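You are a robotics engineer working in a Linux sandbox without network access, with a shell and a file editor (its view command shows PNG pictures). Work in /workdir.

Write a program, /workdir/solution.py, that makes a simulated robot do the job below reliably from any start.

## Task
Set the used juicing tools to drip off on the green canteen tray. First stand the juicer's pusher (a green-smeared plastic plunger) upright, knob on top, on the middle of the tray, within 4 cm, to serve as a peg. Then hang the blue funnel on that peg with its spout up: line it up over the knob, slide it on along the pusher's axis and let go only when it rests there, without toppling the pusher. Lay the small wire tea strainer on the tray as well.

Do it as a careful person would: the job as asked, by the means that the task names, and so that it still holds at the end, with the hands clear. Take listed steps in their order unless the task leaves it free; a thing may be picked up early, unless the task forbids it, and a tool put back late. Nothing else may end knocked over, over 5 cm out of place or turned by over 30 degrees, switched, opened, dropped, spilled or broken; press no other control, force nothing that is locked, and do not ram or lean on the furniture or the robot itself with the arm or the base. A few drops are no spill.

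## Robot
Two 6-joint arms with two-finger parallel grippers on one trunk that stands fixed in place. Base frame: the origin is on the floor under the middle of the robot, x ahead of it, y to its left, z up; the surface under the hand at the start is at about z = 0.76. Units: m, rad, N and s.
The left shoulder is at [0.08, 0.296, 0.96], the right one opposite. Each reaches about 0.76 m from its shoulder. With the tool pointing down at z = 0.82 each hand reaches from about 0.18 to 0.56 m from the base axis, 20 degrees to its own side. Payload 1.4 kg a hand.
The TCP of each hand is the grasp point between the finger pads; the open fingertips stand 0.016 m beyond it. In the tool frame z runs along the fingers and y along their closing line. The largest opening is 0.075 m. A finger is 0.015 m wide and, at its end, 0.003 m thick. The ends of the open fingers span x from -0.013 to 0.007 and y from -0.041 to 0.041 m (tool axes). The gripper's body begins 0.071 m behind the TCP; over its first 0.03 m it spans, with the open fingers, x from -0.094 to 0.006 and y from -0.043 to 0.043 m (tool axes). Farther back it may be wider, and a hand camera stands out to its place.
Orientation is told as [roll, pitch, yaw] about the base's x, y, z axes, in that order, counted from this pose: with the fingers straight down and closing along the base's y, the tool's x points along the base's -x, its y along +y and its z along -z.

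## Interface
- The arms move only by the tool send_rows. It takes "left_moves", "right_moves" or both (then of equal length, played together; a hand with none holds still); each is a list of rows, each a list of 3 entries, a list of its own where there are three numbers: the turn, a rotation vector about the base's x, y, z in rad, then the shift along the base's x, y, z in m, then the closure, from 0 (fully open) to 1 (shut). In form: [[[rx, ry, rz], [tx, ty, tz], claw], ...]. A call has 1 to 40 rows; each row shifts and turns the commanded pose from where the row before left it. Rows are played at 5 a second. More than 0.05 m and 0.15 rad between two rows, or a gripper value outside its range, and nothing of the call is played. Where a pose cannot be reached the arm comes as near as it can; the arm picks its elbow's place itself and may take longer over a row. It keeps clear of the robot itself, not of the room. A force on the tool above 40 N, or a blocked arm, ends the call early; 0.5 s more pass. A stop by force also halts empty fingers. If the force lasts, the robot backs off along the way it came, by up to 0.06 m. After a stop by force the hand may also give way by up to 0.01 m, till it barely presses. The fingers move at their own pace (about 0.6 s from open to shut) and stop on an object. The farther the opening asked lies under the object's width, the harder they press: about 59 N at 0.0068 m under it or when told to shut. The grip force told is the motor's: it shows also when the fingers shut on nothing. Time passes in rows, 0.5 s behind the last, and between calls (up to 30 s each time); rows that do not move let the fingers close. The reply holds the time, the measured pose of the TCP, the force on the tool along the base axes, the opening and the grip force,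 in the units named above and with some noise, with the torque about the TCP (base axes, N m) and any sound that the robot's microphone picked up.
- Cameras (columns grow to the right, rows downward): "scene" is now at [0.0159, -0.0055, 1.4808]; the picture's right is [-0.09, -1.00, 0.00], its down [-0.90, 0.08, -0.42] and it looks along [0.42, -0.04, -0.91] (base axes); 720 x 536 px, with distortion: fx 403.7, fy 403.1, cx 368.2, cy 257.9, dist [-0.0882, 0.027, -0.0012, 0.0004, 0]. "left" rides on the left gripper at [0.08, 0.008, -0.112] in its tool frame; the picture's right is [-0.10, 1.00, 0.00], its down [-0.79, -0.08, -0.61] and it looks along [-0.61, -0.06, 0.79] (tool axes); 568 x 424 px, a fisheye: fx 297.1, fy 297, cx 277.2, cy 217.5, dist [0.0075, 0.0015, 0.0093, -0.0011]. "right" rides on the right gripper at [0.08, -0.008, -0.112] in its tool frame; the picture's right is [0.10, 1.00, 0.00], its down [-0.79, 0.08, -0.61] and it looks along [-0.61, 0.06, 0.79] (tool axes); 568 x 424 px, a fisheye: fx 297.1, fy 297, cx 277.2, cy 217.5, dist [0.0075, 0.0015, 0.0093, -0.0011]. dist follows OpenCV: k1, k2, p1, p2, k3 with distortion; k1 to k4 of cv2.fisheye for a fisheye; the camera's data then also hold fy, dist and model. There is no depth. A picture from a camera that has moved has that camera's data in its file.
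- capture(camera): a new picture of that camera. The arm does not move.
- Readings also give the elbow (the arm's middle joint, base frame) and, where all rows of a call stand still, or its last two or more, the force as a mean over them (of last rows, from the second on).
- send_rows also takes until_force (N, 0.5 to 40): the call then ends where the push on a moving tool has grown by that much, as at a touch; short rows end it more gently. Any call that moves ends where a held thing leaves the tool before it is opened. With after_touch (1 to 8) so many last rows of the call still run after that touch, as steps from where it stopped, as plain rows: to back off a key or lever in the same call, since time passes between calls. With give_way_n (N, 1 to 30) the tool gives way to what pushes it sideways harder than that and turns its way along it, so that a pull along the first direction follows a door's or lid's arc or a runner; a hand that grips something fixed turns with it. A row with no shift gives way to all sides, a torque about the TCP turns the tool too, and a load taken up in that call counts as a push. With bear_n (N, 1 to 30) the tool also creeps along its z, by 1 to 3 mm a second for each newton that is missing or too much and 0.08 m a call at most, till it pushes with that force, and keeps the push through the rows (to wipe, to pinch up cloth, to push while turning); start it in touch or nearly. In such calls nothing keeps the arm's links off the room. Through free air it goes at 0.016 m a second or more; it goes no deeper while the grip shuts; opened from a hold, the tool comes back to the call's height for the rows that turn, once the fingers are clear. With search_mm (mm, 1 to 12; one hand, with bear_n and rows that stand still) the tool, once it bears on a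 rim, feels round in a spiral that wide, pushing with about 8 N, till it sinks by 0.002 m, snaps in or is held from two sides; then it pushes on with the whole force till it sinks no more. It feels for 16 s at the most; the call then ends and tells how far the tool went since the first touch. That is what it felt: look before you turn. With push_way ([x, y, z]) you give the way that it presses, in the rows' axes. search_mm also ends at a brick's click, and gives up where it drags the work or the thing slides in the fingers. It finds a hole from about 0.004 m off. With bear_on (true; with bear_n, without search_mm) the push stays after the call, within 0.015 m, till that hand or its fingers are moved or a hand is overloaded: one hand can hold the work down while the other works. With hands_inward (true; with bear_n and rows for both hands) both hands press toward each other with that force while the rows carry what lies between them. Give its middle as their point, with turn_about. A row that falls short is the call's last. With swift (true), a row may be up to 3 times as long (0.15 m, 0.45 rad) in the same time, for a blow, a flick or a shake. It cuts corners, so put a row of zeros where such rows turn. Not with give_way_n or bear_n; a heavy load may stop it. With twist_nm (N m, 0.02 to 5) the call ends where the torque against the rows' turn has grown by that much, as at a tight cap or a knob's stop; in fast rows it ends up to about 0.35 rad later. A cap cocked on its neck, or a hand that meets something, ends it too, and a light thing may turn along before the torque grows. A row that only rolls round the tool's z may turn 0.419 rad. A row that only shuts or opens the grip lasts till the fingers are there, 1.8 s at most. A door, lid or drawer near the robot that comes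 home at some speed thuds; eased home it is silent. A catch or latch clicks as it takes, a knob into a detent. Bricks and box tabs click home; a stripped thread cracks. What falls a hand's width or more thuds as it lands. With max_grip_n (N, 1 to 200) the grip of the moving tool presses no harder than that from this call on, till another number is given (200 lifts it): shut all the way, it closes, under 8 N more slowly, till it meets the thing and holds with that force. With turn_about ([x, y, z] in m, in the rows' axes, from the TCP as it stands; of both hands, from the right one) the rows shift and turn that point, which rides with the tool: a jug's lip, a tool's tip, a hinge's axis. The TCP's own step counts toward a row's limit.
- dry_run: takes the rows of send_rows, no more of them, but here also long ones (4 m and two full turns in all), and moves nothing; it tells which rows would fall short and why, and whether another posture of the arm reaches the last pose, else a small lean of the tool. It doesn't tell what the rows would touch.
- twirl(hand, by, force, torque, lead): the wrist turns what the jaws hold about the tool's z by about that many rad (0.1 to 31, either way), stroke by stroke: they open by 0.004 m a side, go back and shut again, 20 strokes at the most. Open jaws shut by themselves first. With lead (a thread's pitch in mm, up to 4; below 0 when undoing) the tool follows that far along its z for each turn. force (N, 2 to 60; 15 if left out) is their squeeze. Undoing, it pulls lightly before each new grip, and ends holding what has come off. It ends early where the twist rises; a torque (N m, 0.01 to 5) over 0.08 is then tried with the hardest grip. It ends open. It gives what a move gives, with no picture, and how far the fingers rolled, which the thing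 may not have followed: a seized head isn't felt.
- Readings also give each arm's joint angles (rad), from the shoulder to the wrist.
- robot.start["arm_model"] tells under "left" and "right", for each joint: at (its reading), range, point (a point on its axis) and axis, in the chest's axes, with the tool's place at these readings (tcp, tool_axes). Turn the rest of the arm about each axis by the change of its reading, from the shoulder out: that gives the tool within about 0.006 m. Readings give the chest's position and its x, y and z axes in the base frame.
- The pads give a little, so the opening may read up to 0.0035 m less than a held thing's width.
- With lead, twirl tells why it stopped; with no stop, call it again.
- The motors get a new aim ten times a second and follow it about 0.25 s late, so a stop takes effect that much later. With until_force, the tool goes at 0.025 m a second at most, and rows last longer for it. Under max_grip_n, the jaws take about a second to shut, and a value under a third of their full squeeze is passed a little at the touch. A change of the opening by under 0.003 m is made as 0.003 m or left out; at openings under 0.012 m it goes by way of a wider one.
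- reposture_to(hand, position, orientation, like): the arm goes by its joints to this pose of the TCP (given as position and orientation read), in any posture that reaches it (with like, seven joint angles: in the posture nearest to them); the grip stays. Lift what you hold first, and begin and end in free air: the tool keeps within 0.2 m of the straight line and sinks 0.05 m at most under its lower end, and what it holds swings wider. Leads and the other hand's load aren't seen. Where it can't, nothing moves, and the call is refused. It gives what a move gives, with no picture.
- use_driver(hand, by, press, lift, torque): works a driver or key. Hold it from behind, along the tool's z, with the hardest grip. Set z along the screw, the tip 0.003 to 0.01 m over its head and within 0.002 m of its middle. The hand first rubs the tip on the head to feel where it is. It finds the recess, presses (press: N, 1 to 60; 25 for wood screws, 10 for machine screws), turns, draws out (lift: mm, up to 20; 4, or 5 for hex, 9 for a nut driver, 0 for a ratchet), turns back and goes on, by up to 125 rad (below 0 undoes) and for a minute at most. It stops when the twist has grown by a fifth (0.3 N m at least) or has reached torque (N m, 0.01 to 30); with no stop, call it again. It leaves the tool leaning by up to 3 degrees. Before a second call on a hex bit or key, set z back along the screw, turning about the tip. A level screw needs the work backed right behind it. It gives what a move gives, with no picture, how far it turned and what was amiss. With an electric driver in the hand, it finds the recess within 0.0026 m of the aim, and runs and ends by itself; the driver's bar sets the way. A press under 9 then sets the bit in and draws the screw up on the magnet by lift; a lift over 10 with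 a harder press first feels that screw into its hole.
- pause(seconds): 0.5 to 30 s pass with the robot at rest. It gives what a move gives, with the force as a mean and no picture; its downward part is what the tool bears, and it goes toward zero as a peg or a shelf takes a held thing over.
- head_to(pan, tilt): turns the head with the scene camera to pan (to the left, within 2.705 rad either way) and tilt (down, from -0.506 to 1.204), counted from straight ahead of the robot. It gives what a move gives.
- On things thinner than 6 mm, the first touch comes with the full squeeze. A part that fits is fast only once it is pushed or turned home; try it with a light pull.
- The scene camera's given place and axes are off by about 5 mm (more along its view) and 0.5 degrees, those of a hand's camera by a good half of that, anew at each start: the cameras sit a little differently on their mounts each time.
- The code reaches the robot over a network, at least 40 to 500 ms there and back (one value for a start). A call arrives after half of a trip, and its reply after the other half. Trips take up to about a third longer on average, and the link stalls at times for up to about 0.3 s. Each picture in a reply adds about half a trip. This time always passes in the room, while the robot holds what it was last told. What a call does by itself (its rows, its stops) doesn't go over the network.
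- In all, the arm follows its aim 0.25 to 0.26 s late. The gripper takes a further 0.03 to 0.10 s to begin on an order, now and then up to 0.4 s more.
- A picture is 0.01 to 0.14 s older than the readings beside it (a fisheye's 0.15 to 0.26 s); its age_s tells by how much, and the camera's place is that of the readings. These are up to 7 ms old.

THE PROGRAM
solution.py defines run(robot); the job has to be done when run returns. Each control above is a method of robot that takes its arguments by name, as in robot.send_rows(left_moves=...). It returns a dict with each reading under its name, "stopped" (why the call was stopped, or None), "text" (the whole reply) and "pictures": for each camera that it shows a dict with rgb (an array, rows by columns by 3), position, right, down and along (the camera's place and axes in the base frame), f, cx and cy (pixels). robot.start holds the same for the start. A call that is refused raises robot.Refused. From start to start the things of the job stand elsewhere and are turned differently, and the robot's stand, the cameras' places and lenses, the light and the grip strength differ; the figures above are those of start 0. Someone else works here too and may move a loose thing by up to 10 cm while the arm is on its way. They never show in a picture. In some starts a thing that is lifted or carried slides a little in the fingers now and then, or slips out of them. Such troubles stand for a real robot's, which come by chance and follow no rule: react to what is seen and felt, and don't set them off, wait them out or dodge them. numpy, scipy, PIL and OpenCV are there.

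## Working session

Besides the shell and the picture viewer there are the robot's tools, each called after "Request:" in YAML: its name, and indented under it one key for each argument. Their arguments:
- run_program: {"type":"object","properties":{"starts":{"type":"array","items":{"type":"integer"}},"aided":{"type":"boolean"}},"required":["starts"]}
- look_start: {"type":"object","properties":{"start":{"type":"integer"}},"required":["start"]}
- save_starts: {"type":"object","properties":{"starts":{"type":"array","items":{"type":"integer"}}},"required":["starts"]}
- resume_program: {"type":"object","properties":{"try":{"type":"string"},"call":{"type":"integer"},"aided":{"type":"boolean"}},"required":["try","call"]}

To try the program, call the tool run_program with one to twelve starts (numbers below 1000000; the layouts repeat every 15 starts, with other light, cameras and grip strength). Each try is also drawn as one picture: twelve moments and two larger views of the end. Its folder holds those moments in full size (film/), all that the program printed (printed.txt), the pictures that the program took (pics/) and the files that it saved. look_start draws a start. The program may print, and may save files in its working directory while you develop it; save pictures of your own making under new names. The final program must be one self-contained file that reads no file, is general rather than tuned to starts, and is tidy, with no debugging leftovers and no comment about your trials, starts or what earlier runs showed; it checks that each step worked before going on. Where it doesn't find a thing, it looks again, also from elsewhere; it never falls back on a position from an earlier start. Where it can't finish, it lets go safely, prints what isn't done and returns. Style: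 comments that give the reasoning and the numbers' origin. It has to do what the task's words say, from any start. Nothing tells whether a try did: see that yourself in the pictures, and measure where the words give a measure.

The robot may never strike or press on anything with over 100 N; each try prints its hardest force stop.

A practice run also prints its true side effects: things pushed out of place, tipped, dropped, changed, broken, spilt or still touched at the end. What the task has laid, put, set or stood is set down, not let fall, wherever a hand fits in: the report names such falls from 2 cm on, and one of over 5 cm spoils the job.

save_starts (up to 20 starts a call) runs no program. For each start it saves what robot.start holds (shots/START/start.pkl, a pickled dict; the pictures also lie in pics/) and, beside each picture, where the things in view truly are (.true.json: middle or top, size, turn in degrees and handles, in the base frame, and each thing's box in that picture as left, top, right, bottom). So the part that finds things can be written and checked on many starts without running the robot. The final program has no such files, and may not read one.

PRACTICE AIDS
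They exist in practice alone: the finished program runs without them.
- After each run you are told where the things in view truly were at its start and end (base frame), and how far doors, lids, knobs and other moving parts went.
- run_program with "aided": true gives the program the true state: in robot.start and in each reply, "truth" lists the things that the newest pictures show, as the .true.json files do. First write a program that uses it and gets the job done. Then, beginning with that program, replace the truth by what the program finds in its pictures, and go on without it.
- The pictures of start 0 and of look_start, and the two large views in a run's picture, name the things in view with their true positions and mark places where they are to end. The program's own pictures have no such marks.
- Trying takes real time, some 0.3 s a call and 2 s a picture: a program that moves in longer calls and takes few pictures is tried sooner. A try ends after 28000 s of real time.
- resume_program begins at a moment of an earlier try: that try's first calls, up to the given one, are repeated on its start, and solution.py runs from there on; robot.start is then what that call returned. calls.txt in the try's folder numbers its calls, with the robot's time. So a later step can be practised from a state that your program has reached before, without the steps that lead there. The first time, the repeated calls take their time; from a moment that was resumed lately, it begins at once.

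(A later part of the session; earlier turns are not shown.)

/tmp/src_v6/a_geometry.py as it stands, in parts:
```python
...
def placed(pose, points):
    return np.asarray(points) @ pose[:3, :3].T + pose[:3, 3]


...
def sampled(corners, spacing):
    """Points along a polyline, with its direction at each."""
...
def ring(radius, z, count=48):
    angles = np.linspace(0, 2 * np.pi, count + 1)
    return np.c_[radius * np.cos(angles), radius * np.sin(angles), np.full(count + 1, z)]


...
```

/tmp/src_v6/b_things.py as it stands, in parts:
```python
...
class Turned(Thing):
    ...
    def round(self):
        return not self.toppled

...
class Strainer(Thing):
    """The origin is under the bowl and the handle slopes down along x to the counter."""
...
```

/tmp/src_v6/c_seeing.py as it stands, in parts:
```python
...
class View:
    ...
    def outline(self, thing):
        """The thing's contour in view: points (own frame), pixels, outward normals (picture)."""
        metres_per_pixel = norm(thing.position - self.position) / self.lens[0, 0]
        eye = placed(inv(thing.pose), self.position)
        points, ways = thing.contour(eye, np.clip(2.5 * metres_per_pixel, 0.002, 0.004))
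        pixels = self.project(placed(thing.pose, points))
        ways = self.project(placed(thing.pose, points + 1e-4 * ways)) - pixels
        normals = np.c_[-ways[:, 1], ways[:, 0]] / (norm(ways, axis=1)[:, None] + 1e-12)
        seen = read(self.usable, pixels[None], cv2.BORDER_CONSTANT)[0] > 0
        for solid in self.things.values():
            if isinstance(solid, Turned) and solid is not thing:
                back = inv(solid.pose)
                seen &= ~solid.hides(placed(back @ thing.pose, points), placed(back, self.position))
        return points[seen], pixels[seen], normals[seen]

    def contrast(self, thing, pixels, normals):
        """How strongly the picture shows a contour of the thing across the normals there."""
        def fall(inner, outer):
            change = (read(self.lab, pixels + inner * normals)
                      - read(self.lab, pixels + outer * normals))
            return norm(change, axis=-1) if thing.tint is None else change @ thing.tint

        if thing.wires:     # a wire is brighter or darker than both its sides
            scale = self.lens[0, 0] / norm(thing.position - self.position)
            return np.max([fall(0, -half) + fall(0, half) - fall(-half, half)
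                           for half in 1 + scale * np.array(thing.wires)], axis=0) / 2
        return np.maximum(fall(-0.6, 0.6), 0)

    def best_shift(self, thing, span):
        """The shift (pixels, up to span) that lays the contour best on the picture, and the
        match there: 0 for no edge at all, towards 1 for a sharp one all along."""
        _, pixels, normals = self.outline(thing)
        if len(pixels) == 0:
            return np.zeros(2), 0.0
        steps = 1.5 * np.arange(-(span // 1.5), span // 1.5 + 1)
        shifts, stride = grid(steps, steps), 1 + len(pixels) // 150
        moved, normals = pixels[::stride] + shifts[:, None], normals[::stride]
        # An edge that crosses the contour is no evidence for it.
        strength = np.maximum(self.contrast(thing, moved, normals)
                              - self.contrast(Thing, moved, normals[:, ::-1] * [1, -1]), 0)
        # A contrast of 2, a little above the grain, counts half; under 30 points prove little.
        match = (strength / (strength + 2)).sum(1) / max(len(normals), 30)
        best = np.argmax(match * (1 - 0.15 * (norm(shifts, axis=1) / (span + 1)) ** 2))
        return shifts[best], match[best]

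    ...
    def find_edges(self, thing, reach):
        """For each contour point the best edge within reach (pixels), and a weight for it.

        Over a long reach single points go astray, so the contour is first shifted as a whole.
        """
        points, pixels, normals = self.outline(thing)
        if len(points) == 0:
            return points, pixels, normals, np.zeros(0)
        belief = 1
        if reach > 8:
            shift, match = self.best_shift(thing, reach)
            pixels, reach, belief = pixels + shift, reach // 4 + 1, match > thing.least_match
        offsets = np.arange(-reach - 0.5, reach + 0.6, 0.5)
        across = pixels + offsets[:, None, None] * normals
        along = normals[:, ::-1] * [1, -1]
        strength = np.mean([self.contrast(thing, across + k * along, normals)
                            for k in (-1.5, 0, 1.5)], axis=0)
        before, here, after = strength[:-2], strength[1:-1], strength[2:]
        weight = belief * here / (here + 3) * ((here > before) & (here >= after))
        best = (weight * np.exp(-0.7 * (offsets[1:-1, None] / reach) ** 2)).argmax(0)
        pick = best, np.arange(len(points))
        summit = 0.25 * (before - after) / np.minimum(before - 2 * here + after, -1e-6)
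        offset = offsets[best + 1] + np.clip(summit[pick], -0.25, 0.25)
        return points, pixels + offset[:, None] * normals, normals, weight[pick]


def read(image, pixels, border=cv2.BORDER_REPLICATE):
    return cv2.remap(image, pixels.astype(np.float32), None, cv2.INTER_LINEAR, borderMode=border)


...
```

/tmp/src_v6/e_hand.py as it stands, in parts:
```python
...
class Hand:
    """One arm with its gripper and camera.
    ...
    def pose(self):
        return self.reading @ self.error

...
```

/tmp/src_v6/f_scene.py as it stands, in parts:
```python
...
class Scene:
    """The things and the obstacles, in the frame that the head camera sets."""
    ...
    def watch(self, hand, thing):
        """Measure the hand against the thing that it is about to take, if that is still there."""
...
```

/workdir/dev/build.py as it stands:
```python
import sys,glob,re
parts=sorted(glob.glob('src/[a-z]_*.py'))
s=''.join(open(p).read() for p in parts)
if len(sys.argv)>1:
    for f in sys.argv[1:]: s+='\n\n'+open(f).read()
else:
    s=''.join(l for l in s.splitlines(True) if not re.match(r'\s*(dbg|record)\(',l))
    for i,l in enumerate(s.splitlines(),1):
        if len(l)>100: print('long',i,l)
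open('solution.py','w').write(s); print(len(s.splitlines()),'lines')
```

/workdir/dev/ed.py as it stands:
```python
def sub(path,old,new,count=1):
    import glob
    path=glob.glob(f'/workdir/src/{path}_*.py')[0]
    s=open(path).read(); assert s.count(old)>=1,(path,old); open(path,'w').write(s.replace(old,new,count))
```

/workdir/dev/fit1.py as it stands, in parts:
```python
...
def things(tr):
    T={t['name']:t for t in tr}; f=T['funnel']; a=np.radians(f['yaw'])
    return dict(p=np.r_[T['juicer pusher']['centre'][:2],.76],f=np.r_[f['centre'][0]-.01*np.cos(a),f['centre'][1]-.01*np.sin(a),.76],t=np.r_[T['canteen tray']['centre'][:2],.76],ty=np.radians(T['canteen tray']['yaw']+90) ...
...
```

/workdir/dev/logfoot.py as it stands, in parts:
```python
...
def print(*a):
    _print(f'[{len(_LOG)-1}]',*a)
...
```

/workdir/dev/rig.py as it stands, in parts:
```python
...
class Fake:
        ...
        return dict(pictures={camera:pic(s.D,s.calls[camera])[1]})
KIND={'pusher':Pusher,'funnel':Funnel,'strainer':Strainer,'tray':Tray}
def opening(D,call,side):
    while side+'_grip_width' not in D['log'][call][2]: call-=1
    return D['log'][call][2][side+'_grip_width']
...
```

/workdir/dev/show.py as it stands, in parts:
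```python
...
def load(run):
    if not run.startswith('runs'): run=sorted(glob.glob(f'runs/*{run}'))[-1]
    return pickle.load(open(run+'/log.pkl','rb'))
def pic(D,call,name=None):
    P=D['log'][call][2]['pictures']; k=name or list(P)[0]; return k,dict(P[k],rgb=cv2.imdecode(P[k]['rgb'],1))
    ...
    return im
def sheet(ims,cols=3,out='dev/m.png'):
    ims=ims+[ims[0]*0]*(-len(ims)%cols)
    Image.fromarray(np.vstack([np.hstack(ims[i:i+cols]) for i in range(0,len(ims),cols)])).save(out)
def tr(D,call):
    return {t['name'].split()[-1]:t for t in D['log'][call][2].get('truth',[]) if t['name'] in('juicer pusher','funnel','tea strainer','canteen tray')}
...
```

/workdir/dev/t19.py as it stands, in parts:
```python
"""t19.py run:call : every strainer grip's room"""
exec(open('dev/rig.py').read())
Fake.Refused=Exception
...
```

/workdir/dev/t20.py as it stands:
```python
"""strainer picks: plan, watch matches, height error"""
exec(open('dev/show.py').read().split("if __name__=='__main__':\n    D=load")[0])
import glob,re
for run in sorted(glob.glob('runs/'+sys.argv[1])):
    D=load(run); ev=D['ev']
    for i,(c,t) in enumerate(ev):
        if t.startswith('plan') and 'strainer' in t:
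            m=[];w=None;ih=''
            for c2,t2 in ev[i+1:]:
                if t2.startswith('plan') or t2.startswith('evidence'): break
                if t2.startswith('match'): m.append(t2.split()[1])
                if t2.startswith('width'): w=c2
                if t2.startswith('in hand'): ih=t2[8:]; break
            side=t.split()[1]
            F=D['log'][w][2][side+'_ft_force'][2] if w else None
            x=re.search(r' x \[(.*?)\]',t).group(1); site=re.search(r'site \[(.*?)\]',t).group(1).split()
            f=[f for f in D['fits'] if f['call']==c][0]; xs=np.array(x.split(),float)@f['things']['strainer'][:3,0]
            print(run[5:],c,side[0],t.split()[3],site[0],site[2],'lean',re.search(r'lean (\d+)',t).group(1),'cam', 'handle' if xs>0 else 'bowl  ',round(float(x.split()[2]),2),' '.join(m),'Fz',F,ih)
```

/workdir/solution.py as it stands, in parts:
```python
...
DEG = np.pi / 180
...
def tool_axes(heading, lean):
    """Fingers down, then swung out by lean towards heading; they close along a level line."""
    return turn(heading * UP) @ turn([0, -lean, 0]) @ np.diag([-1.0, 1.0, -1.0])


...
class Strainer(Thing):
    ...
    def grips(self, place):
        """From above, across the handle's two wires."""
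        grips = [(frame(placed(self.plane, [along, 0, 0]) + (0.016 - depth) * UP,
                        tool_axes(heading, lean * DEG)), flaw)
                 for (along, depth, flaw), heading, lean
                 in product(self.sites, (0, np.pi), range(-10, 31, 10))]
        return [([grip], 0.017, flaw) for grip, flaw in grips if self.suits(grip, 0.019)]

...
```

```bash
cd /workdir; ls runs | tr '\n' ' '; python3 dev/show.py $(ls runs | grep 009 | head -1) ev 0 400 | grep plan | head; python3 dev/t20.py '01[01]*'
```

```text
002_start7 003_start11 003_start3 004_start3 005_start0 005_start1 005_start11 005_start2 005_start4 005_start5 006_start1 006_start10 006_start11 006_start12 006_start13 006_start14 006_start6 006_start7 006_start8 006_start9 007_start15 007_start16 007_start17 007_start18 007_start19 007_start20 007_start21 007_start22 007_start23 007_start24 007_start25 007_start26 008_start27 008_start28 008_start29 008_start30 008_start31 008_start32 008_start33 008_start34 008_start35 008_start36 008_start37 008_start38 009_start28 009_start37 009_start39 009_start40 009_start41 009_start42 009_start43 009_start44 009_start45 009_start46 009_start47 009_start48 010_start49 010_start50 010_start51 010_start52 010_start53 010_start54 011_start55 011_start56 011_start57 011_start58 011_start59 011_start60 011_start61 011_start62 012_start63 012_start64 012_start65 012_start66 012_start67 012_start68 012_start69 012_start70 012_start71 012_start72 012_start73 012_start74 8 plan left 0.03 0.056 lean 55 head 0
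43 plan left 0.061 0.058 lean 55 head -50
90 plan left 0.033 0.04 lean 60 head 40
152 plan left 0.03 0.032 lean 10 head -90
010_start49 207 l 0.03 0.066 0.023 lean 10 cam bowl   -0.17 0.69 0.58 0.6 0.54 Fz 1.5 0.69 width 0.0172 slid [ 1.  1. -1.] [-1. -0.  2.]
010_start49 231 l 0.029 0.066 0.023 lean 10 cam bowl   -0.17 0.73 0.75 0.73 0.74 Fz 0.5 
010_start49 253 l 0.029 0.088 0.018 lean 20 cam bowl   -0.34 0.76 0.75 0.72 0.76 Fz None 
010_start49 282 l 0.029 0.066 0.023 lean 10 cam bowl   -0.16 0.59 0.71 0.71 0.7 Fz 0.4 0.73 width 0.017 slid [ 3.  0. -1.] [ 1. -1.  0.]
010_start50 185 l 0.029 0.066 0.023 lean 10 cam bowl   -0.17 0.58 0.69 0.66 0.54 Fz 0.1 0.63 width 0.0168 slid [ 1. -1. -1.] [ 0.  1. -1.]
010_start50 212 l 0.03 0.066 0.023 lean 0 cam bowl   -0.01 0.04 Fz None 
010_start50 223 l 0.005 0.066 0.023 lean 30 cam bowl   -0.51 0.57 0.57 0.5 0.5 Fz -0.1 0.58 width 0.0172 slid [ 1. -0.  1.] [ 1. -3. -0.]
010_start51 384 l 0.032 0.066 0.023 lean 20 cam bowl   -0.34 0.54 0.54 0.54 0.5 Fz 0.2 0.7 width 0.0171 slid [-0. -1. -0.] [-1.  1. -1.]
010_start51 413 l 0.032 0.066 0.023 lean 20 cam bowl   -0.35 0.41 0.49 0.55 0.54 Fz -0.4 0.63 width 0.0171 slid [0. 1. 1.] [ 1. -2.  2.]
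010_start52 180 r 0.029 0.066 0.023 lean 30 cam bowl   -0.5 0.02 Fz None 
010_start52 193 r 0.006 0.066 0.023 lean 30 cam bowl   -0.5 0.46 0.49 0.41 0.41 Fz -0.3 0.55 width 0.0167 slid [-3. 20. -2.] [9. 4. 5.]
010_start52 227 r 0.015 0.066 0.023 lean 20 cam bowl   -0.35 0.47 0.43 0.6 0.55 Fz 1.2 0.59 width 0.0171 slid [ 1. -1.  1.] [-0. -2. -2.]
010_start52 271 r 0.032 0.066 0.023 lean 20 cam bowl   -0.37 0.52 0.55 0.43 0.43 Fz 0.5 0.62 width 0.0171 slid [-1. -1.  0.] [-1. -0. -1.]
010_start53 192 r 0.03 0.066 0.023 lean 30 cam bowl   -0.5 0.74 0.67 0.58 0.5 Fz 1.3 0.56 width 0.0169 slid [ 0. -1.  1.] [-1. -1.  0.]
010_start53 217 r 0.032 0.066 0.023 lean 10 cam bowl   -0.17 0.23 Fz None 
010_start53 230 r 0.032 0.066 0.023 lean 20 cam bowl   -0.34 0.56 0.52 0.6 0.58 Fz 1.2 0.65 width 0.0173 slid [-3. -0.  0.] [ 0.  1. -1.]
010_start54 219 l 0.027 0.066 0.023 lean 10 cam bowl   -0.17 0.55 0.6 0.59 0.62 Fz 0.2 
010_start54 242 r 0.032 0.066 0.023 lean 20 cam handle -0.34 0.67 0.64 0.62 0.68 Fz -0.5 0.56 width 0.0168 slid [ 0. 27. -0.] [ 4.  1. 13.]
011_start55 171 l 0.03 0.066 0.023 lean 0 cam bowl   0.0 0.47 0.57 0.64 0.58 Fz 1.8 
011_start55 196 l 0.032 0.066 0.023 lean 10 cam bowl   0.22 0.47 0.59 0.59 0.56 Fz -0.5 0.61 width 0.017 slid [-2. -1.  0.] [-0.  0. -2.]
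011_start56 211 l 0.027 0.066 0.023 lean 10 cam handle -0.17 0.73 0.71 0.65 0.66 Fz 0.6 0.8 width 0.017 slid [-0.  1.  0.] [-1.  1.  1.]
011_start56 235 r 0.008 0.066 0.023 lean 20 cam bowl   -0.32 0.62 0.63 0.58 0.61 Fz 0.6 0.59 width 0.017 slid [ 1. -1. -0.] [3. 2. 1.]
011_start57 285 l 0.014 0.066 0.023 lean 30 cam handle -0.5 0.6 0.53 0.54 0.59 Fz -0.6 0.74 width 0.0169 slid [1. 0. 0.] [-2. -1.  0.]
011_start57 309 r 0.001 0.066 0.023 lean 20 cam bowl   -0.33 0.63 0.67 0.69 Fz None 
011_start57 337 r 0.001 0.066 0.023 lean 30 cam bowl   -0.48 0.41 0.44 0.4 Fz None 
011_start57 363 l 0.0 0.066 0.023 lean 20 cam handle -0.36 0.61 0.62 0.61 Fz None 
011_start57 392 r 0.0 0.066 0.023 lean 10 cam bowl   -0.16 0.67 0.77 0.68 Fz None 
011_start57 417 r 0.001 0.066 0.023 lean 30 cam bowl   -0.47 0.59 0.64 0.63 Fz None 
011_start57 444 l 0.011 0.066 0.023 lean 30 cam handle -0.47 0.62 0.67 0.67 0.67 Fz 1.3 0.82 width 0.0169 slid [ 0.  1. -2.] [-4. -2.  2.]
011_start58 327 l 0.031 0.066 0.023 lean 10 cam handle -0.17 0.67 0.67 0.62 0.65 Fz 0.4 
011_start58 351 l 0.024 0.066 0.023 lean 0 cam handle 0.01 0.63 0.77 0.75 0.76 Fz -0.8 0.74 width 0.0168 slid [-0. -6. -1.] [ 1. -0.  2.]
011_start59 176 l 0.029 0.066 0.023 lean 10 cam handle 0.17 0.63 0.57 0.69 0.65 Fz 0.3 0.77 width 0.0171 slid [-1. -0.  0.] [1. 1. 0.]
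011_start59 200 l 0.032 0.066 0.023 lean 10 cam bowl   -0.2 0.23 Fz None 
011_start59 211 l 0.024 0.066 0.023 lean 0 cam bowl   -0.03 0.14 Fz None 
011_start59 232 l 0.026 0.066 0.023 lean 10 cam bowl   0.23 0.16 Fz None 
011_start59 243 l 0.029 0.066 0.023 lean 0 cam bowl   -0.02 0.01 Fz None 
011_start59 256 l 0.027 0.066 0.023 lean 10 cam bowl   0.19 0.03 Fz None 
011_start59 269 r 0.033 0.088 0.018 lean 30 cam handle -0.45 0.43 Fz None 
011_start60 181 l 0.032 0.066 0.023 lean 10 cam bowl   -0.17 0.2 Fz None 
011_start60 192 l 0.03 0.066 0.023 lean 10 cam bowl   0.17 0.45 0.51 0.55 0.55 Fz 0.2 0.62 width 0.0169 slid [3. 1. 0.] [-1.  1. -1.]
011_start60 221 l 0.001 0.066 0.023 lean 0 cam bowl   -0.1 0.51 0.65 0.69 Fz None 
011_start60 243 l 0.001 0.066 0.023 lean 10 cam bowl   -0.29 0.73 0.74 0.77 Fz None 
011_start60 265 l 0.002 0.066 0.023 lean 20 cam bowl   -0.44 0.74 0.79 0.78 Fz None 
011_start60 285 l 0.006 0.088 0.018 lean 10 cam bowl   0.06 0.62 0.64 0.68 0.67 Fz 10.1 0.68 width 0.0168 slid [-1. -2. -1.] [1. 4. 3.]
011_start61 207 l 0.021 0.066 0.023 lean 0 cam bowl   0.0 0.5 0.56 0.58 0.56 Fz 0.0 0.7 width 0.0172 slid [1. 6. 0.] [-0. -0.  5.]
011_start62 230 l 0.027 0.066 0.023 lean 30 cam bowl   -0.5 0.55 0.62 0.58 0.52 Fz 1.0 
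011_start62 252 l 0.021 0.066 0.023 lean 20 cam bowl   -0.32 0.62 0.64 0.66 0.62 Fz 0.4 0.61 width 0.017 slid [-1. -0.  2.] [-1. -2. -1.]
```

```bash
cd /workdir; cat > dev/z3.py <<'E'
"""z3.py run:call ... : zoomed overlays of the watch at that call"""
exec(open('dev/rig.py').read())
ims=[]
for a in sys.argv[1:]:
    run,c=a.split(':'); D=load(run); f=[f for f in D['fits'] if f['call']>=int(c)][0]; v=f['views'][0]
    im=pic(D,v['call'])[1]['rgb'][:,:,::-1]; p=v['out']['strainer']; lo=np.clip(p.mean(0)-[140,110],0,[568-280,424-220]).astype(int)
    im=cv2.resize(im[lo[1]:lo[1]+220,lo[0]:lo[0]+280],None,fx=2,fy=2,interpolation=cv2.INTER_CUBIC)
    for q in (p-lo+.25)*2: cv2.circle(im,tuple(q.round().astype(int)),1,(0,0,255),-1)
    cv2.putText(im,a,(5,15),0,.5,(0,255,255)); ims.append(im)
while len(ims)%3: ims.append(0*ims[0])
cv2.imwrite('dev/m.png',np.vstack([np.hstack(ims[i:i+3]) for i in range(0,len(ims),3)]))
E
python3 dev/show.py 012_start67 ev 126 150 | grep FIT; python3 dev/z3.py 012_start68:130 012_start68:132 012_start68:134 012_start67:131 012_start67:135 012_start70:127
```

```text
126 FIT19 survey t[-1, 4, 0] p[2, -1, 0] s[-3, 2, 0] f[3, 5, 4] sup t0.9 p0.45 s0.61 f0.75 | t0.94 p0.66 s0.75 f0.72 | t0.96 p0.33 s0.73 f0.77
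129 FIT20 watch strainer t[-1, 4, 0] p[2, -1, 0] s[7, 5, 0] f[3, 5, 4] sup s0.78
131 FIT21 watch strainer t[-1, 4, 0] p[2, -1, 0] s[5, 4, 0] f[3, 5, 4] sup s0.78
133 FIT22 watch strainer t[-1, 4, 0] p[2, -1, 0] s[2, 4, 0] f[3, 5, 4] sup s0.76
135 FIT23 watch strainer t[-1, 4, 0] p[2, -1, 0] s[0, 4, 0] f[3, 5, 4] sup s0.65
147 FIT24 follow strainer t[-1, 3, 0] p[2, -1, 0] s[-7, 5, 6] f[3, 5, 4] sup t0.84 p0.22 s0.94 f0.22 | t0.79 p0.32 f0.5 | t0.96 p0.38 s0.48 f0.31
```

View /workdir/dev/m.png

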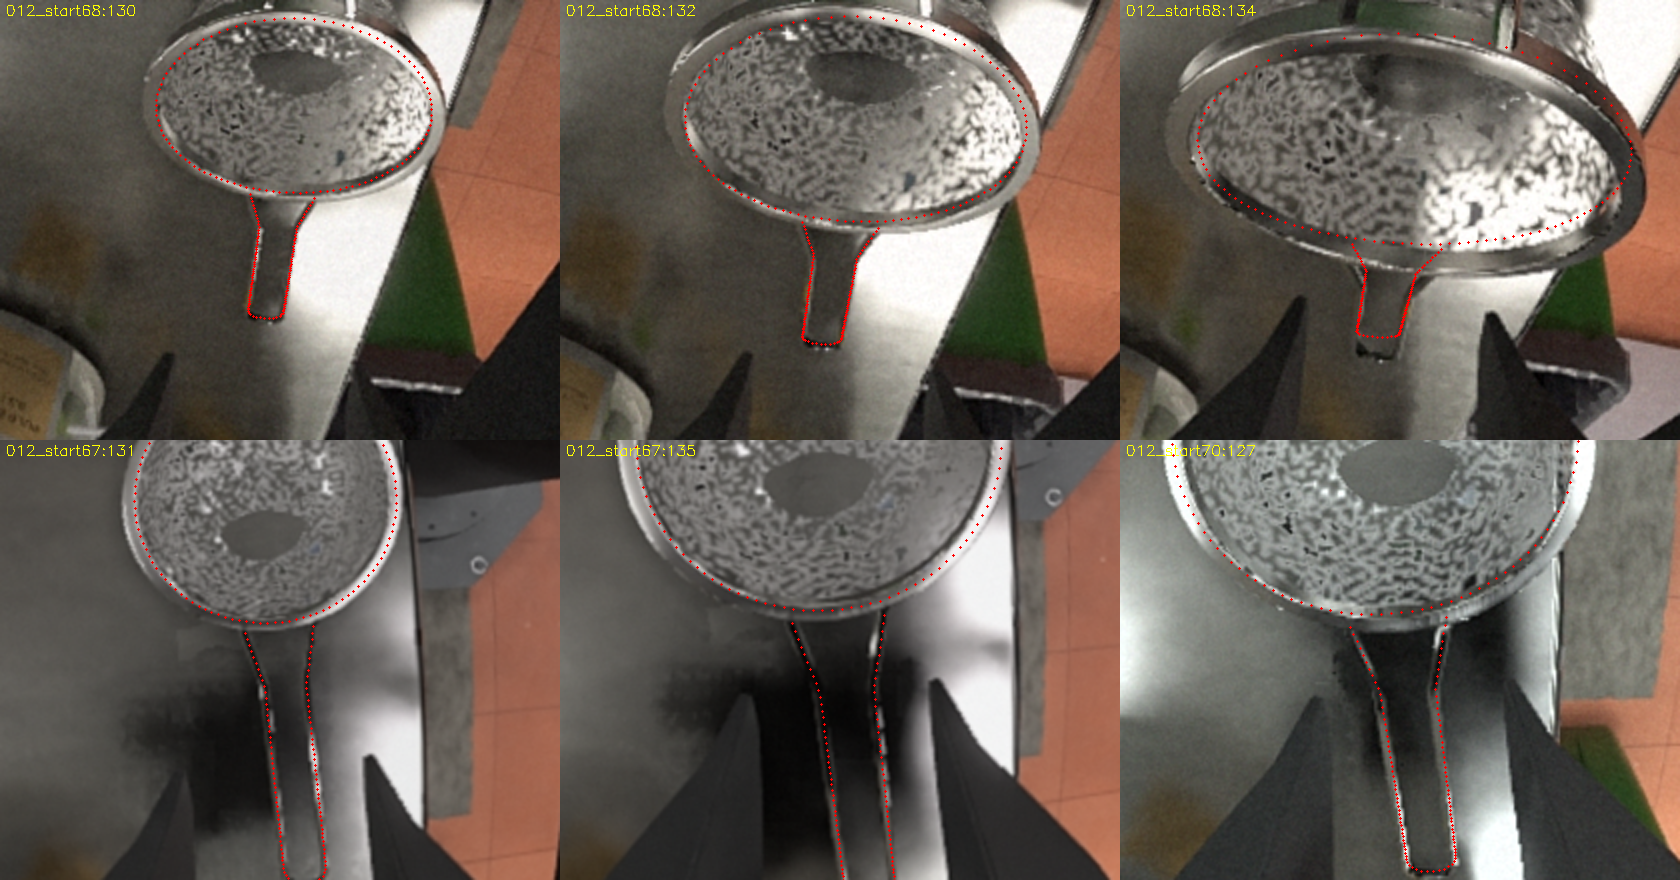

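```bash
cd /workdir; grep -h -A8 '"tea strainer"' start0/pics/000_scene.true.json 2>/dev/null | head -30; python3 - <<'E'
import json,glob
f=glob.glob('shots/*/pics/*scene*.true.json')[0]
d=json.load(open(f))
for t in (d if isinstance(d,list) else d.get('things',d)):
    if 'tea' in str(t): print(t)
E
cat > dev/t21.py <<'E'
"""t21.py GLOB: replay strainer watches; how steady is the grip site in the frame of the readings?"""
exec(open('dev/rig.py').read())
import os
if os.environ.get('V'): exec(open(os.environ['V']).read())
Fake.Refused=Exception
import pickle
cache='/tmp/t21.pkl'
if not os.path.exists(cache):
    out=[]
    for run in sorted(glob.glob('runs/00[789]*')+glob.glob('runs/01*')):
        D=load(run); F=D['fits']
        for i,f in enumerate(F):
            if f['tag']=='watch strainer' and F[i-1]['tag']=='survey':
                W=[]
                for g in F[i:]:
                    if g['tag']!='watch strainer': break
                    W.append(g)
                if len(W)<3: continue
                side=pic(D,W[0]['views'][0]['call'])[0]; s=F[i-1]
                v=[v for v in s['views'] if pic(D,v['call'])[0]==side][0]
                T=tr(D,s['call'])
                if 'strainer' not in T or T['strainer']['tilt']>5: continue
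                out.append(dict(name=run[5:]+':%d'%s['call'],side=side,things=s['things'],hand=s['hands'][side],mount=inv(s['hands'][side][0])@v['pose'],
                   start=dict(D['log'][0][2],pictures={side:pic(D,0,side)[1]}),W=[(pic(D,g['views'][0]['call'])[1],opening(D,g['call'],side)) for g in W]))
    pickle.dump(out,open(cache,'wb'))
cases=pickle.load(open(cache,'rb')); res=[]
class R:
    def capture(s,camera): return dict(pictures={camera:s.p})
for c in cases:
    r=R(); r.start=c['start']; h=Hand(r,c['side']); h.mount=c['mount']; h.error=inv(c['hand'][1])@c['hand'][0]
    sc=Scene(r,[h]); sc.things.update({KIND[n]:KIND[n](p) for n,p in c['things'].items()}); s=sc.things[Strainer]
    P=[];M=[]
    def dbg(*a):
        if a[0]=='match': M.append(a[1])
    try:
        for r.p,h.opening in c['W']:
            sc.watch(h,s); P.append(placed(h.reading@inv(h.pose)@s.pose@s.plane,[.068,0,0]))
    except Setback as e: print(c['name'],e); continue
    P=np.array(P)*1e3; d=P-np.median(P,0); res.append((np.abs(d[:,2]).max(),norm(d[:,:2],axis=1).max(),np.mean(M),min(M),P[-1,2]-P[0,2]))
    if '-v' in sys.argv: print(c['name'],c['side'][0],M,'z',P[:,2].round(1),'xy',norm(d[:,:2],axis=1).round(1))
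res=np.array(res); print(len(res),'z dev mean/p90/max',res[:,0].mean().round(2),np.percentile(res[:,0],90).round(2),res[:,0].max().round(2),'xy',res[:,1].mean().round(2),np.percentile(res[:,1],90).round(2),res[:,1].max().round(2),'match',res[:,2].mean().round(3),res[:,3].min(),'drift',res[:,4].mean().round(2))
E
time python3 dev/t21.py -v
```

```text
{'name': 'tea strainer', 'centre': [0.33, 0.194, 0.784], 'size': [0.184, 0.065, 0.047], 'yaw': -94.0, 'tilt': 0, 'foot_top_z': [0.76, 0.807], 'handles': [[0.333, 0.234, 0.774]], 'box': [247, 314, 329, 348]}
007_start15:126 l [np.float32(0.51), np.float32(0.55), np.float32(0.65), np.float32(0.63)] z [782.5 778.9 779.5 780.5] xy [1.9 0.9 0.4 0.9]
007_start16:130 l [np.float32(0.54), np.float32(0.63), np.float32(0.63), np.float32(0.55)] z [779.4 778.4 778.1 777.7] xy [2.2 0.6 0.9 1.2]
007_start17:157 l [np.float32(0.61), np.float32(0.65), np.float32(0.65), np.float32(0.55)] z [785.2 785.  784.9 784.7] xy [3.5 1.  1.  2.3]
007_start18:238 l [np.float32(0.67), np.float32(0.66), np.float32(0.59), np.float32(0.64)] z [781.8 781.7 776.8 781.3] xy [1.9 1.2 1.4 1.5]
007_start19:143 l [np.float32(0.7), np.float32(0.61), np.float32(0.65), np.float32(0.69)] z [777.1 777.5 778.7 779.5] xy [1.6 0.7 0.7 1.7]
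007_start20:223 l [np.float32(0.64), np.float32(0.71), np.float32(0.67), np.float32(0.68)] z [779.9 777.3 780.7 780.4] xy [2.5 1.1 1.1 2.5]
007_start21:131 l [np.float32(0.65), np.float32(0.74), np.float32(0.76), np.float32(0.72)] z [781.  780.4 781.2 782.1] xy [2.4 0.7 0.8 1.1]
007_start21:259 l [np.float32(0.65), np.float32(0.71), np.float32(0.72), np.float32(0.75)] z [782.  780.7 781.4 781.9] xy [1.5 0.6 0.6 1.1]
007_start22:279 l [np.float32(0.68), np.float32(0.7), np.float32(0.71), np.float32(0.7)] z [781.7 781.8 781.6 780.9] xy [2.5 1.  1.  2.8]
007_start23:144 l [np.float32(0.68), np.float32(0.66), np.float32(0.69), np.float32(0.72)] z [782.7 784.7 785.  787.4] xy [5. 1. 1. 3.]
007_start24:198 l [np.float32(0.52), np.float32(0.41), np.float32(0.56), np.float32(0.65)] z [779.7 778.4 778.2 778.2] xy [1.  0.2 0.1 0.3]
007_start25:131 l [np.float32(0.72), np.float32(0.66), np.float32(0.76), np.float32(0.65)] z [778.3 780.  778.8 779.3] xy [2.7 0.7 0.9 2. ]
007_start26:142 l [np.float32(0.63), np.float32(0.75), np.float32(0.69), np.float32(0.71)] z [780.9 780.6 780.4 782.9] xy [0.7 0.8 0.3 0.4]
007_start26:284 l [np.float32(0.63), np.float32(0.7), np.float32(0.66), np.float32(0.74)] z [780.8 780.  780.2 780.7] xy [0.1 0.5 0.4 2.2]
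008_start27:110 l [np.float32(0.58), np.float32(0.62), np.float32(0.6), np.float32(0.54)] z [782.9 781.3 781.  780.4] xy [2.5 0.9 0.9 1.5]
008_start28:125 l [np.float32(0.64), np.float32(0.68), np.float32(0.64), np.float32(0.65)] z [777.7 781.7 778.9 782.2] xy [1.6 0.3 1.  0.5]
008_start28:156 l [np.float32(0.61), np.float32(0.65), np.float32(0.67), np.float32(0.66)] z [782.7 782.  782.7 783.1] xy [1.8 1.3 1.  1.8]
008_start29:151 l [np.float32(0.41), np.float32(0.48), np.float32(0.54), np.float32(0.63)] z [770.3 770.2 770.8 771.2] xy [2.7 0.9 1.1 1.5]
008_start30:127 l [np.float32(0.52), np.float32(0.52), np.float32(0.66), np.float32(0.61)] z [781.7 779.5 780.1 780.5] xy [2.2 1.5 0.8 0.8]
008_start31:109 l [np.float32(0.6), np.float32(0.67), np.float32(0.63), np.float32(0.61)] z [778.  778.  777.4 778.2] xy [1.5 0.6 0.6 1. ]
008_start32:142 l [np.float32(0.67), np.float32(0.65), np.float32(0.66), np.float32(0.59)] z [775.9 781.8 781.9 780.7] xy [4.2 0.9 1.1 2.4]
008_start33:119 l [np.float32(0.61), np.float32(0.63), np.float32(0.63), np.float32(0.66)] z [776.7 781.7 777.4 782.2] xy [4.9 1.  1.  1.9]
008_start34:136 l [np.float32(0.59), np.float32(0.59), np.float32(0.57), np.float32(0.59)] z [777.4 776.8 777.8 778.6] xy [1.2 0.6 0.6 2.3]
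008_start35:124 l [np.float32(0.5), np.float32(0.7), np.float32(0.75), np.float32(0.73)] z [780.  781.3 780.4 779.8] xy [2.  0.7 0.5 1.6]
008_start36:120 l [np.float32(0.58), np.float32(0.53), np.float32(0.65), np.float32(0.62)] z [782.  780.  780.3 778.9] xy [3.7 0.4 0.5 1.2]
008_start37:115 l [np.float32(0.65), np.float32(0.71), np.float32(0.73), np.float32(0.73)] z [780.3 782.4 781.4 781. ] xy [3.5 0.9 0.9 2.2]
008_start37:143 l [np.float32(0.68), np.float32(0.69), np.float32(0.75), np.float32(0.74)] z [781.2 780.7 781.3 781.1] xy [3.2 1.  1.  2.6]
008_start38:123 l [np.float32(0.71), np.float32(0.67), np.float32(0.77), np.float32(0.71)] z [782.4 784.4 783.4 782.5] xy [2.3 1.2 1.2 3.2]
009_start28:152 l [np.float32(0.61), np.float32(0.69), np.float32(0.63), np.float32(0.62)] z [778.4 781.4 779.6 782.1] xy [3.8 0.5 0.3 0.3]
009_start37:198 r [np.float32(0.49), np.float32(0.52), np.float32(0.55), np.float32(0.47)] z [795.2 791.7 791.4 790.8] xy [3.7 1.9 0.8 2.3]
009_start39:115 l [np.float32(0.56), np.float32(0.62), np.float32(0.61), np.float32(0.65)] z [778.5 778.2 777.5 778.2] xy [1.5 1.  1.  0.8]
009_start40:117 l [np.float32(0.55), np.float32(0.56), np.float32(0.59)] z [769.4 769.1 769.9] xy [2.2 0.  2.1]
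009_start40:138 l [np.float32(0.55), np.float32(0.58), np.float32(0.63)] z [768.8 768.9 770.7] xy [3.3 0.4 2.2]
009_start40:154 l [np.float32(0.52), np.float32(0.6), np.float32(0.64)] z [769.5 769.8 770.4] xy [1.2 0.3 1. ]
009_start40:177 l [np.float32(0.57), np.float32(0.62), np.float32(0.61)] z [770.1 770.2 770.1] xy [1.4 0.  1.3]
009_start40:195 l [np.float32(0.42), np.float32(0.52), np.float32(0.51)] z [759.1 764.  765.2] xy [1.  0.  1.6]
009_start41:123 l [np.float32(0.67), np.float32(0.68), np.float32(0.62), np.float32(0.65)] z [778.1 778.5 780.3 779.7] xy [0.8 0.2 0.2 0.5]
009_start42:115 l [np.float32(0.55), np.float32(0.59), np.float32(0.55), np.float32(0.53)] z [783.8 780.3 780.8 779.8] xy [2.6 0.7 0.6 1.4]
009_start43:121 l [np.float32(0.65), np.float32(0.68), np.float32(0.68), np.float32(0.66)] z [781.4 781.4 779.7 782. ] xy [1.6 0.6 0.7 0.6]
009_start44:136 l [np.float32(0.51), np.float32(0.59), np.float32(0.54), np.float32(0.64)] z [779.4 779.  778.6 778.8] xy [2.  0.9 0.9 1.8]
009_start45:118 l [np.float32(0.63), np.float32(0.61), np.float32(0.62), np.float32(0.61)] z [789.1 789.5 786.4 786.1] xy [2.  0.7 0.4 1.7]
009_start46:88 l [np.float32(0.64), np.float32(0.68), np.float32(0.71), np.float32(0.65)] z [779.1 777.8 778.1 778.1] xy [1.6 1.3 0.8 1.1]
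009_start46:160 l [np.float32(0.65), np.float32(0.72), np.float32(0.7), np.float32(0.62)] z [778.9 778.  778.1 777.9] xy [2.4 1.3 0.9 1.5]
009_start47:61 l [np.float32(0.57), np.float32(0.63), np.float32(0.66), np.float32(0.57)] z [780.1 784.4 784.7 784.5] xy [3.1 0.7 0.7 1.9]
009_start48:113 l [np.float32(0.64), np.float32(0.64), np.float32(0.62), np.float32(0.63)] z [775.7 777.1 776.6 781.2] xy [5.5 0.4 0.4 1.1]
010_start49:207 l [np.float32(0.69), np.float32(0.58), np.float32(0.6), np.float32(0.54)] z [779.9 780.9 780.8 780.1] xy [1.3 0.7 0.7 1.8]
010_start49:231 l [np.float32(0.74), np.float32(0.72), np.float32(0.74), np.float32(0.76)] z [779.9 781.1 779.7 779.3] xy [1.6 0.4 0.4 1.9]
010_start49:253 l [np.float32(0.72), np.float32(0.72), np.float32(0.74), np.float32(0.77)] z [781.5 782.  781.9 780.4] xy [2.1 0.6 0.5 0.7]
010_start49:282 l [np.float32(0.58), np.float32(0.71), np.float32(0.71), np.float32(0.73)] z [778.6 779.9 780.  780.5] xy [0.8 1.6 0.5 1. ]
010_start50:185 l [np.float32(0.58), np.float32(0.69), np.float32(0.66), np.float32(0.54)] z [777.3 777.7 778.1 778.3] xy [1.7 0.9 0.9 1.9]
010_start50:223 l [np.float32(0.55), np.float32(0.57), np.float32(0.45), np.float32(0.47)] z [773.2 774.7 776.  775.9] xy [2.8 0.7 0.7 1.7]
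010_start51:384 l [np.float32(0.54), np.float32(0.54), np.float32(0.54), np.float32(0.5)] z [784.  781.5 780.7 780.5] xy [0.8 0.5 0.8 1.1]
010_start51:413 l [np.float32(0.42), np.float32(0.48), np.float32(0.56), np.float32(0.55)] z [783.7 781.3 780.6 781.5] xy [3.5 0.9 0.7 1.4]
010_start52:193 r [np.float32(0.46), np.float32(0.49), np.float32(0.41), np.float32(0.41)] z [788.9 789.8 791.2 792. ] xy [3.3 0.9 1.2 2.2]
010_start52:227 r [np.float32(0.46), np.float32(0.44), np.float32(0.6), np.float32(0.53)] z [789.4 785.3 787.3 788.6] xy [1.4 1.3 1.2 2. ]
010_start52:271 r [np.float32(0.49), np.float32(0.56), np.float32(0.45), np.float32(0.41)] z [790.4 791.  790.6 787.4] xy [2.9 0.9 1.  2.2]
010_start53:192 r [np.float32(0.74), np.float32(0.67), np.float32(0.58), np.float32(0.5)] z [779.  779.9 780.2 780.2] xy [1.9 0.8 1.1 1.4]
010_start53:230 r [np.float32(0.54), np.float32(0.52), np.float32(0.59), np.float32(0.58)] z [782.1 781.2 780.9 780.9] xy [3.7 1.2 1.2 2. ]
010_start54:219 l [np.float32(0.55), np.float32(0.6), np.float32(0.59), np.float32(0.62)] z [775.9 777.8 777.4 777.5] xy [0.9 1.6 0.5 0.6]
010_start54:242 r [np.float32(0.66), np.float32(0.68), np.float32(0.6), np.float32(0.69)] z [782.5 788.2 784.6 785.8] xy [1.9 0.4 0.2 2.7]
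011_start55:171 l [np.float32(0.47), np.float32(0.57), np.float32(0.64), np.float32(0.58)] z [771.9 774.8 777.2 776.5] xy [1.6 2.3 0.9 2.4]
011_start55:196 l [np.float32(0.45), np.float32(0.59), np.float32(0.58), np.float32(0.56)] z [779.7 781.7 780.9 780. ] xy [3.4 0.8 1.2 2.1]
011_start56:211 l [np.float32(0.73), np.float32(0.71), np.float32(0.65), np.float32(0.66)] z [779.1 778.7 778.5 780.5] xy [0.7 0.1 0.7 0.5]
011_start56:235 r [np.float32(0.62), np.float32(0.63), np.float32(0.58), np.float32(0.59)] z [786.8 787.2 787.4 786.3] xy [0.5 0.2 1.3 1.1]
011_start57:285 l [np.float32(0.6), np.float32(0.53), np.float32(0.54), np.float32(0.59)] z [780.9 780.7 780.3 779.3] xy [2.1 1.2 1.2 2.4]
011_start57:309 r [np.float32(0.58), np.float32(0.64), np.float32(0.67)] z [791.3 789.4 786.3] xy [4.1 0.  1. ]
011_start57:337 r [np.float32(0.42), np.float32(0.46), np.float32(0.37)] z [787.2 787.2 788.5] xy [1.1 1.  0.3]
011_start57:363 l [np.float32(0.54), np.float32(0.62), np.float32(0.66)] z [783.3 783.4 782.6] xy [6.6 0.7 0.6]
011_start57:392 r [np.float32(0.66), np.float32(0.73), np.float32(0.65)] z [789.4 790.3 789.7] xy [1.7 0.1 1.6]
011_start57:417 r [np.float32(0.57), np.float32(0.66), np.float32(0.62)] z [783.2 783.5 784.3] xy [4.9 0.  1.6]
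011_start57:444 l [np.float32(0.62), np.float32(0.66), np.float32(0.68), np.float32(0.67)] z [788.  784.5 788.5 785. ] xy [2.5 1.  2.1 1. ]
011_start58:327 l [np.float32(0.67), np.float32(0.67), np.float32(0.62), np.float32(0.65)] z [777.4 780.1 780.9 781.7] xy [2.3 0.6 0.6 0.7]
011_start58:351 l [np.float32(0.59), np.float32(0.72), np.float32(0.76), np.float32(0.75)] z [777.6 781.  783.2 782. ] xy [2.4 1.  1.  2.5]
011_start59:176 l [np.float32(0.63), np.float32(0.57), np.float32(0.69), np.float32(0.65)] z [779.5 777.5 781.8 781.6] xy [3.  0.7 0.2 0.2]
011_start60:192 l [np.float32(0.45), np.float32(0.51), np.float32(0.55), np.float32(0.55)] z [779.9 778.3 779.1 780.8] xy [1.5 0.3 0.  1.2]
011_start61:207 l [np.float32(0.5), np.float32(0.56), np.float32(0.58), np.float32(0.56)] z [778.4 777.9 776.4 776.9] xy [1.7 1.9 1.1 2.4]
011_start62:230 l [np.float32(0.55), np.float32(0.62), np.float32(0.58), np.float32(0.52)] z [779.1 781.8 782.7 782.8] xy [2.  1.  1.  1.8]
011_start62:252 l [np.float32(0.61), np.float32(0.61), np.float32(0.66), np.float32(0.63)] z [782.1 783.2 782.  782.1] xy [2.5 0.9 0.9 1.9]
012_start63:109 l [np.float32(0.7), np.float32(0.61), np.float32(0.67), np.float32(0.67)] z [779.8 781.9 778.1 777.3] xy [6.  0.1 0.1 1. ]
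012_start64:125 l [np.float32(0.51), np.float32(0.58), np.float32(0.56), np.float32(0.62)] z [780.4 781.2 780.8 780.7] xy [1.4 0.4 0.4 1.9]
012_start65:116 l [np.float32(0.63), np.float32(0.66), np.float32(0.56), np.float32(0.55)] z [772.3 773.  773.8 773. ] xy [1.7 0.7 1.2 2.5]
012_start66:109 l [np.float32(0.56), np.float32(0.7), np.float32(0.56), np.float32(0.56)] z [780.4 780.2 779.9 780.8] xy [2.5 1.4 0.6 1.1]
012_start67:126 l [np.float32(0.62), np.float32(0.62), np.float32(0.59), np.float32(0.58)] z [781.1 779.6 779.4 779.7] xy [2.5 1.3 1.3 2.5]
012_start68:127 r [np.float32(0.51), np.float32(0.5), np.float32(0.45)] z [776.7 776.9 773.4] xy [1.4 0.5 1. ]
012_start68:148 l [np.float32(0.65), np.float32(0.72), np.float32(0.65), np.float32(0.66)] z [782.5 783.6 783.6 787.9] xy [5.1 1.9 1.7 3.2]
012_start69:111 l [np.float32(0.52), np.float32(0.61), np.float32(0.64), np.float32(0.63)] z [778.1 778.5 777.1 777.5] xy [0.6 1.7 0.6 1.6]
012_start70:118 l [np.float32(0.58), np.float32(0.54), np.float32(0.6), np.float32(0.68)] z [776.2 779.5 779.3 778.5] xy [2.3 0.8 0.9 1.9]
012_start71:144 l [np.float32(0.69), np.float32(0.77), np.float32(0.82), np.float32(0.85)] z [779.9 782.  780.9 781. ] xy [1.3 0.1 0.4 0.1]
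012_start72:151 l [np.float32(0.62), np.float32(0.57), np.float32(0.51), np.float32(0.5)] z [783.7 780.9 781.1 779.7] xy [2.8 0.5 0.5 1.7]
012_start73:128 l [np.float32(0.54), np.float32(0.53), np.float32(0.49), np.float32(0.5)] z [773.1 773.1 775.1 778.2] xy [2.3 1.3 0.8 1.8]
012_start74:129 l [np.float32(0.56), np.float32(0.57), np.float32(0.58), np.float32(0.58)] z [776.8 776.4 776.6 777.2] xy [1.6 0.9 0.9 1.4]
91 z dev mean/p90/max 1.81 3.59 5.3 xy 2.5 3.8 6.58 match 0.612 0.3700000047683716 drift 0.5
real	2m49.127s
user	2m55.483s
sys	0m12.553s
```

```bash
cd /workdir; cat > /tmp/v1.py <<'E'
import re
RIM=float(os.environ.get('RIM',.0022)); RAD=float(os.environ.get('RAD',.0338))
s=open('src/c_seeing.py').read()
s=s.replace("        return points[seen], pixels[seen], normals[seen]\n","""        halves = np.zeros(len(points))
        if thing.wires:
            own = placed(inv(thing.plane), points)
            halves = np.where(np.abs(norm(own[:, :2], axis=1) - RAD) < 3e-4, RIM, 0.0012)
            halves = 1 + halves * self.lens[0, 0] / norm(points - eye, axis=1)
        return points[seen], pixels[seen], np.c_[normals, halves][seen]
""")
s=s.replace("""        def fall(inner, outer):""","""        normals, half = normals[:, :2], normals[:, 2:]
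        def fall(inner, outer):""")
s=s.replace("""            scale = self.lens[0, 0] / norm(thing.position - self.position)
            return np.max([fall(0, -half) + fall(0, half) - fall(-half, half)
                           for half in 1 + scale * np.array(thing.wires)], axis=0) / 2
""","""            return (fall(0, -half) + fall(0, half) - fall(-half, half)) / 2
""")
s=s.replace("self.contrast(Thing, moved, normals[:, ::-1] * [1, -1])","self.contrast(Thing, moved, normals[:, 1::-1] * [1, -1])")
s=s.replace("""        points, pixels, normals = self.outline(thing)
        if len(points) == 0:""","""        points, pixels, full = self.outline(thing); normals = full[:, :2]
        if len(points) == 0:""")
s=s.replace("self.contrast(thing, across + k * along, normals)","self.contrast(thing, across + k * along, full)")
exec(s)
def contour(self, eye, spacing):
    lines = [sampled(line, spacing) for line in (ring(RAD, 0), self.handle, self.hook)]
    points, ways = map(np.concatenate, zip(*lines))
    return placed(self.plane, points), ways @ self.plane[:3, :3].T
Strainer.contour=contour
E
(V=/tmp/v1.py python3 dev/t21.py -v > /tmp/o1.txt &  V=/tmp/v1.py RAD=.0345 RIM=.0026 python3 dev/t21.py -v > /tmp/o2.txt; wait); tail -n1 /tmp/o1.txt /tmp/o2.txt; grep -E "start68|start67|start52|start73|not|differ" /tmp/o1.txt /tmp/o2.txt | sed 's/np.float32//g'
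```

```text
==> /tmp/o1.txt <==
89 z dev mean/p90/max 1.69 3.13 5.02 xy 2.63 4.03 6.24 match 0.574 0.3700000047683716 drift 0.29

==> /tmp/o2.txt <==
90 z dev mean/p90/max 1.73 3.13 6.9 xy 2.8 4.75 7.95 match 0.573 0.36000001430511475 drift 0.92
/tmp/o1.txt:010_start51:413 the strainer is not where it was
/tmp/o1.txt:010_start52:193 r [(0.46), (0.45), (0.37), (0.37)] z [791.1 790.  791.8 792.1] xy [3.7 1.4 0.8 2. ]
/tmp/o1.txt:010_start52:227 r [(0.44), (0.37), (0.55), (0.45)] z [786.2 788.2 788.5 787.9] xy [3.5 1.  1.  2.2]
/tmp/o1.txt:010_start52:271 r [(0.45), (0.5), (0.41), (0.4)] z [790.8 790.9 790.5 787.6] xy [2.9 0.9 1.  2.3]
/tmp/o1.txt:012_start67:126 l [(0.57), (0.52), (0.46), (0.51)] z [781.1 779.8 779.6 781.5] xy [2.7 1.4 1.5 2.4]
/tmp/o1.txt:012_start68:127 the strainer is not where it was
/tmp/o1.txt:012_start68:148 l [(0.63), (0.61), (0.66), (0.67)] z [782.7 785.8 783.7 782.4] xy [5.4 1.4 1.4 2.8]
/tmp/o1.txt:012_start73:128 l [(0.48), (0.48), (0.45), (0.47)] z [770.  771.5 774.1 777.8] xy [1.9 1.8 0.5 2.7]
/tmp/o2.txt:008_start29:151 the strainer is not where it was
/tmp/o2.txt:010_start52:193 r [(0.49), (0.48), (0.39), (0.36)] z [789.2 788.1 790.2 790.9] xy [3.7 1.4 0.8 2.1]
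/tmp/o2.txt:010_start52:227 r [(0.45), (0.4), (0.55), (0.51)] z [783.5 785.  786.7 786.4] xy [3.7 1.2 1.2 2.3]
/tmp/o2.txt:010_start52:271 r [(0.45), (0.48), (0.42), (0.38)] z [788.7 789.2 789.1 788.7] xy [3.  0.9 1.  1.8]
/tmp/o2.txt:012_start67:126 l [(0.59), (0.58), (0.47), (0.5)] z [779.1 778.  778.3 781.7] xy [2.7 1.3 1.3 4.7]
/tmp/o2.txt:012_start68:127 r [(0.45), (0.44), (0.39)] z [778.3 777.3 776.9] xy [2.3 0.  1.5]
/tmp/o2.txt:012_start68:148 l [(0.61), (0.65), (0.65), (0.65)] z [784.  785.3 784.4 783.1] xy [5.2 1.5 1.5 2.9]
/tmp/o2.txt:012_start73:128 l [(0.48), (0.53), (0.43), (0.4)] z [768.  769.9 772.6 774.4] xy [1.7 1.7 0.4 0.9]
```

```bash
cd /workdir; python3 - <<'E'
exec(open('/workdir/dev/ed.py').read())
sub('b','''        """From above, across the handle's two wires."""''','''        """From above, across the handle's two wires.  Leaning is a flaw too: it brings the camera
        down to a grazing view, which tells the height less well."""''')
sub('b','''tool_axes(heading, lean * DEG)), flaw)''','''tool_axes(heading, lean * DEG)), flaw + 0.03 * (lean * DEG) ** 2)''')
E
python3 dev/build.py; grep -n "dbg\|record\|__import__" solution.py; python3 -c "
import ast,re
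s=open('solution.py').read(); t=ast.parse(s)
names=[n.name for n in ast.walk(t) if isinstance(n,(ast.FunctionDef,ast.ClassDef))]
print([n for n in set(names) if len(re.findall(r'\b'+n+r'\b',s))<2])
for n in ast.walk(t):
    if isinstance(n,(ast.Import,ast.ImportFrom)):
        for a in n.names:
            k=a.asname or a.name
            if len(re.findall(r'\b'+k+r'\b',s))<2: print('unused',k)
"; python3 dev/t7.py '012_start6[3-8]' 2>&1 | grep -E "strainer|runs|no plan" | cut -c1-130
```

```text
1485 lines
[]
runs/012_start63 [] f[ 4. -3.  0.] p[ 4. -3.  0.] s[ 4. -2. -0.] 11.1
    plan left strainer 0.018 site [0.066 0.    0.023] lean 20 z [-0.03 -0.34 -0.94] x [ 0.07  0.94 -0.34] 108
runs/012_start64 [] f[3. 6. 0.] p[3. 6. 0.] s[2. 4. 0.] 11.2
    plan left strainer 0.02 site [0.066 0.    0.023] lean 10 z [ 0.01 -0.17 -0.98] x [-0.04  0.98 -0.17] 108
runs/012_start65 [] f[-2.  1.  0.] p[-2.  2.  0.] s[-2. -0. -0.] 10.9
    plan left strainer 0.017 site [0.066 0.    0.023] lean 0 z [-0.  0. -1.] x [ 0. -1. -0.] 108
runs/012_start66 [] f[4. 5. 0.] p[4. 3. 0.] s[6. 7. 0.] 11.0
    plan left strainer 0.015 site [0.066 0.    0.023] lean 10 z [ 0.01  0.17 -0.98] x [-0.05 -0.98 -0.17] 108
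runs/012_start67 [] t[1. 7. 0.] f[-1.  7.  0.] p[1. 7. 0.] s[-1.  5. -0.] 14.1
    plan left strainer 0.014 site [0.066 0.    0.023] lean 10 z [ 0.   -0.17 -0.98] x [ 0.   -0.98  0.17] 108
runs/012_start68 [] t[ 2. -0.  0.] f[ 3. -0.  0.] p[ 3. -0. -0.] s[ 3. -1. -0.] 14.7
    plan left strainer 0.016 site [0.066 0.    0.023] lean 10 z [ 0.   -0.17 -0.98] x [ 0.   -0.98  0.17] 108
```

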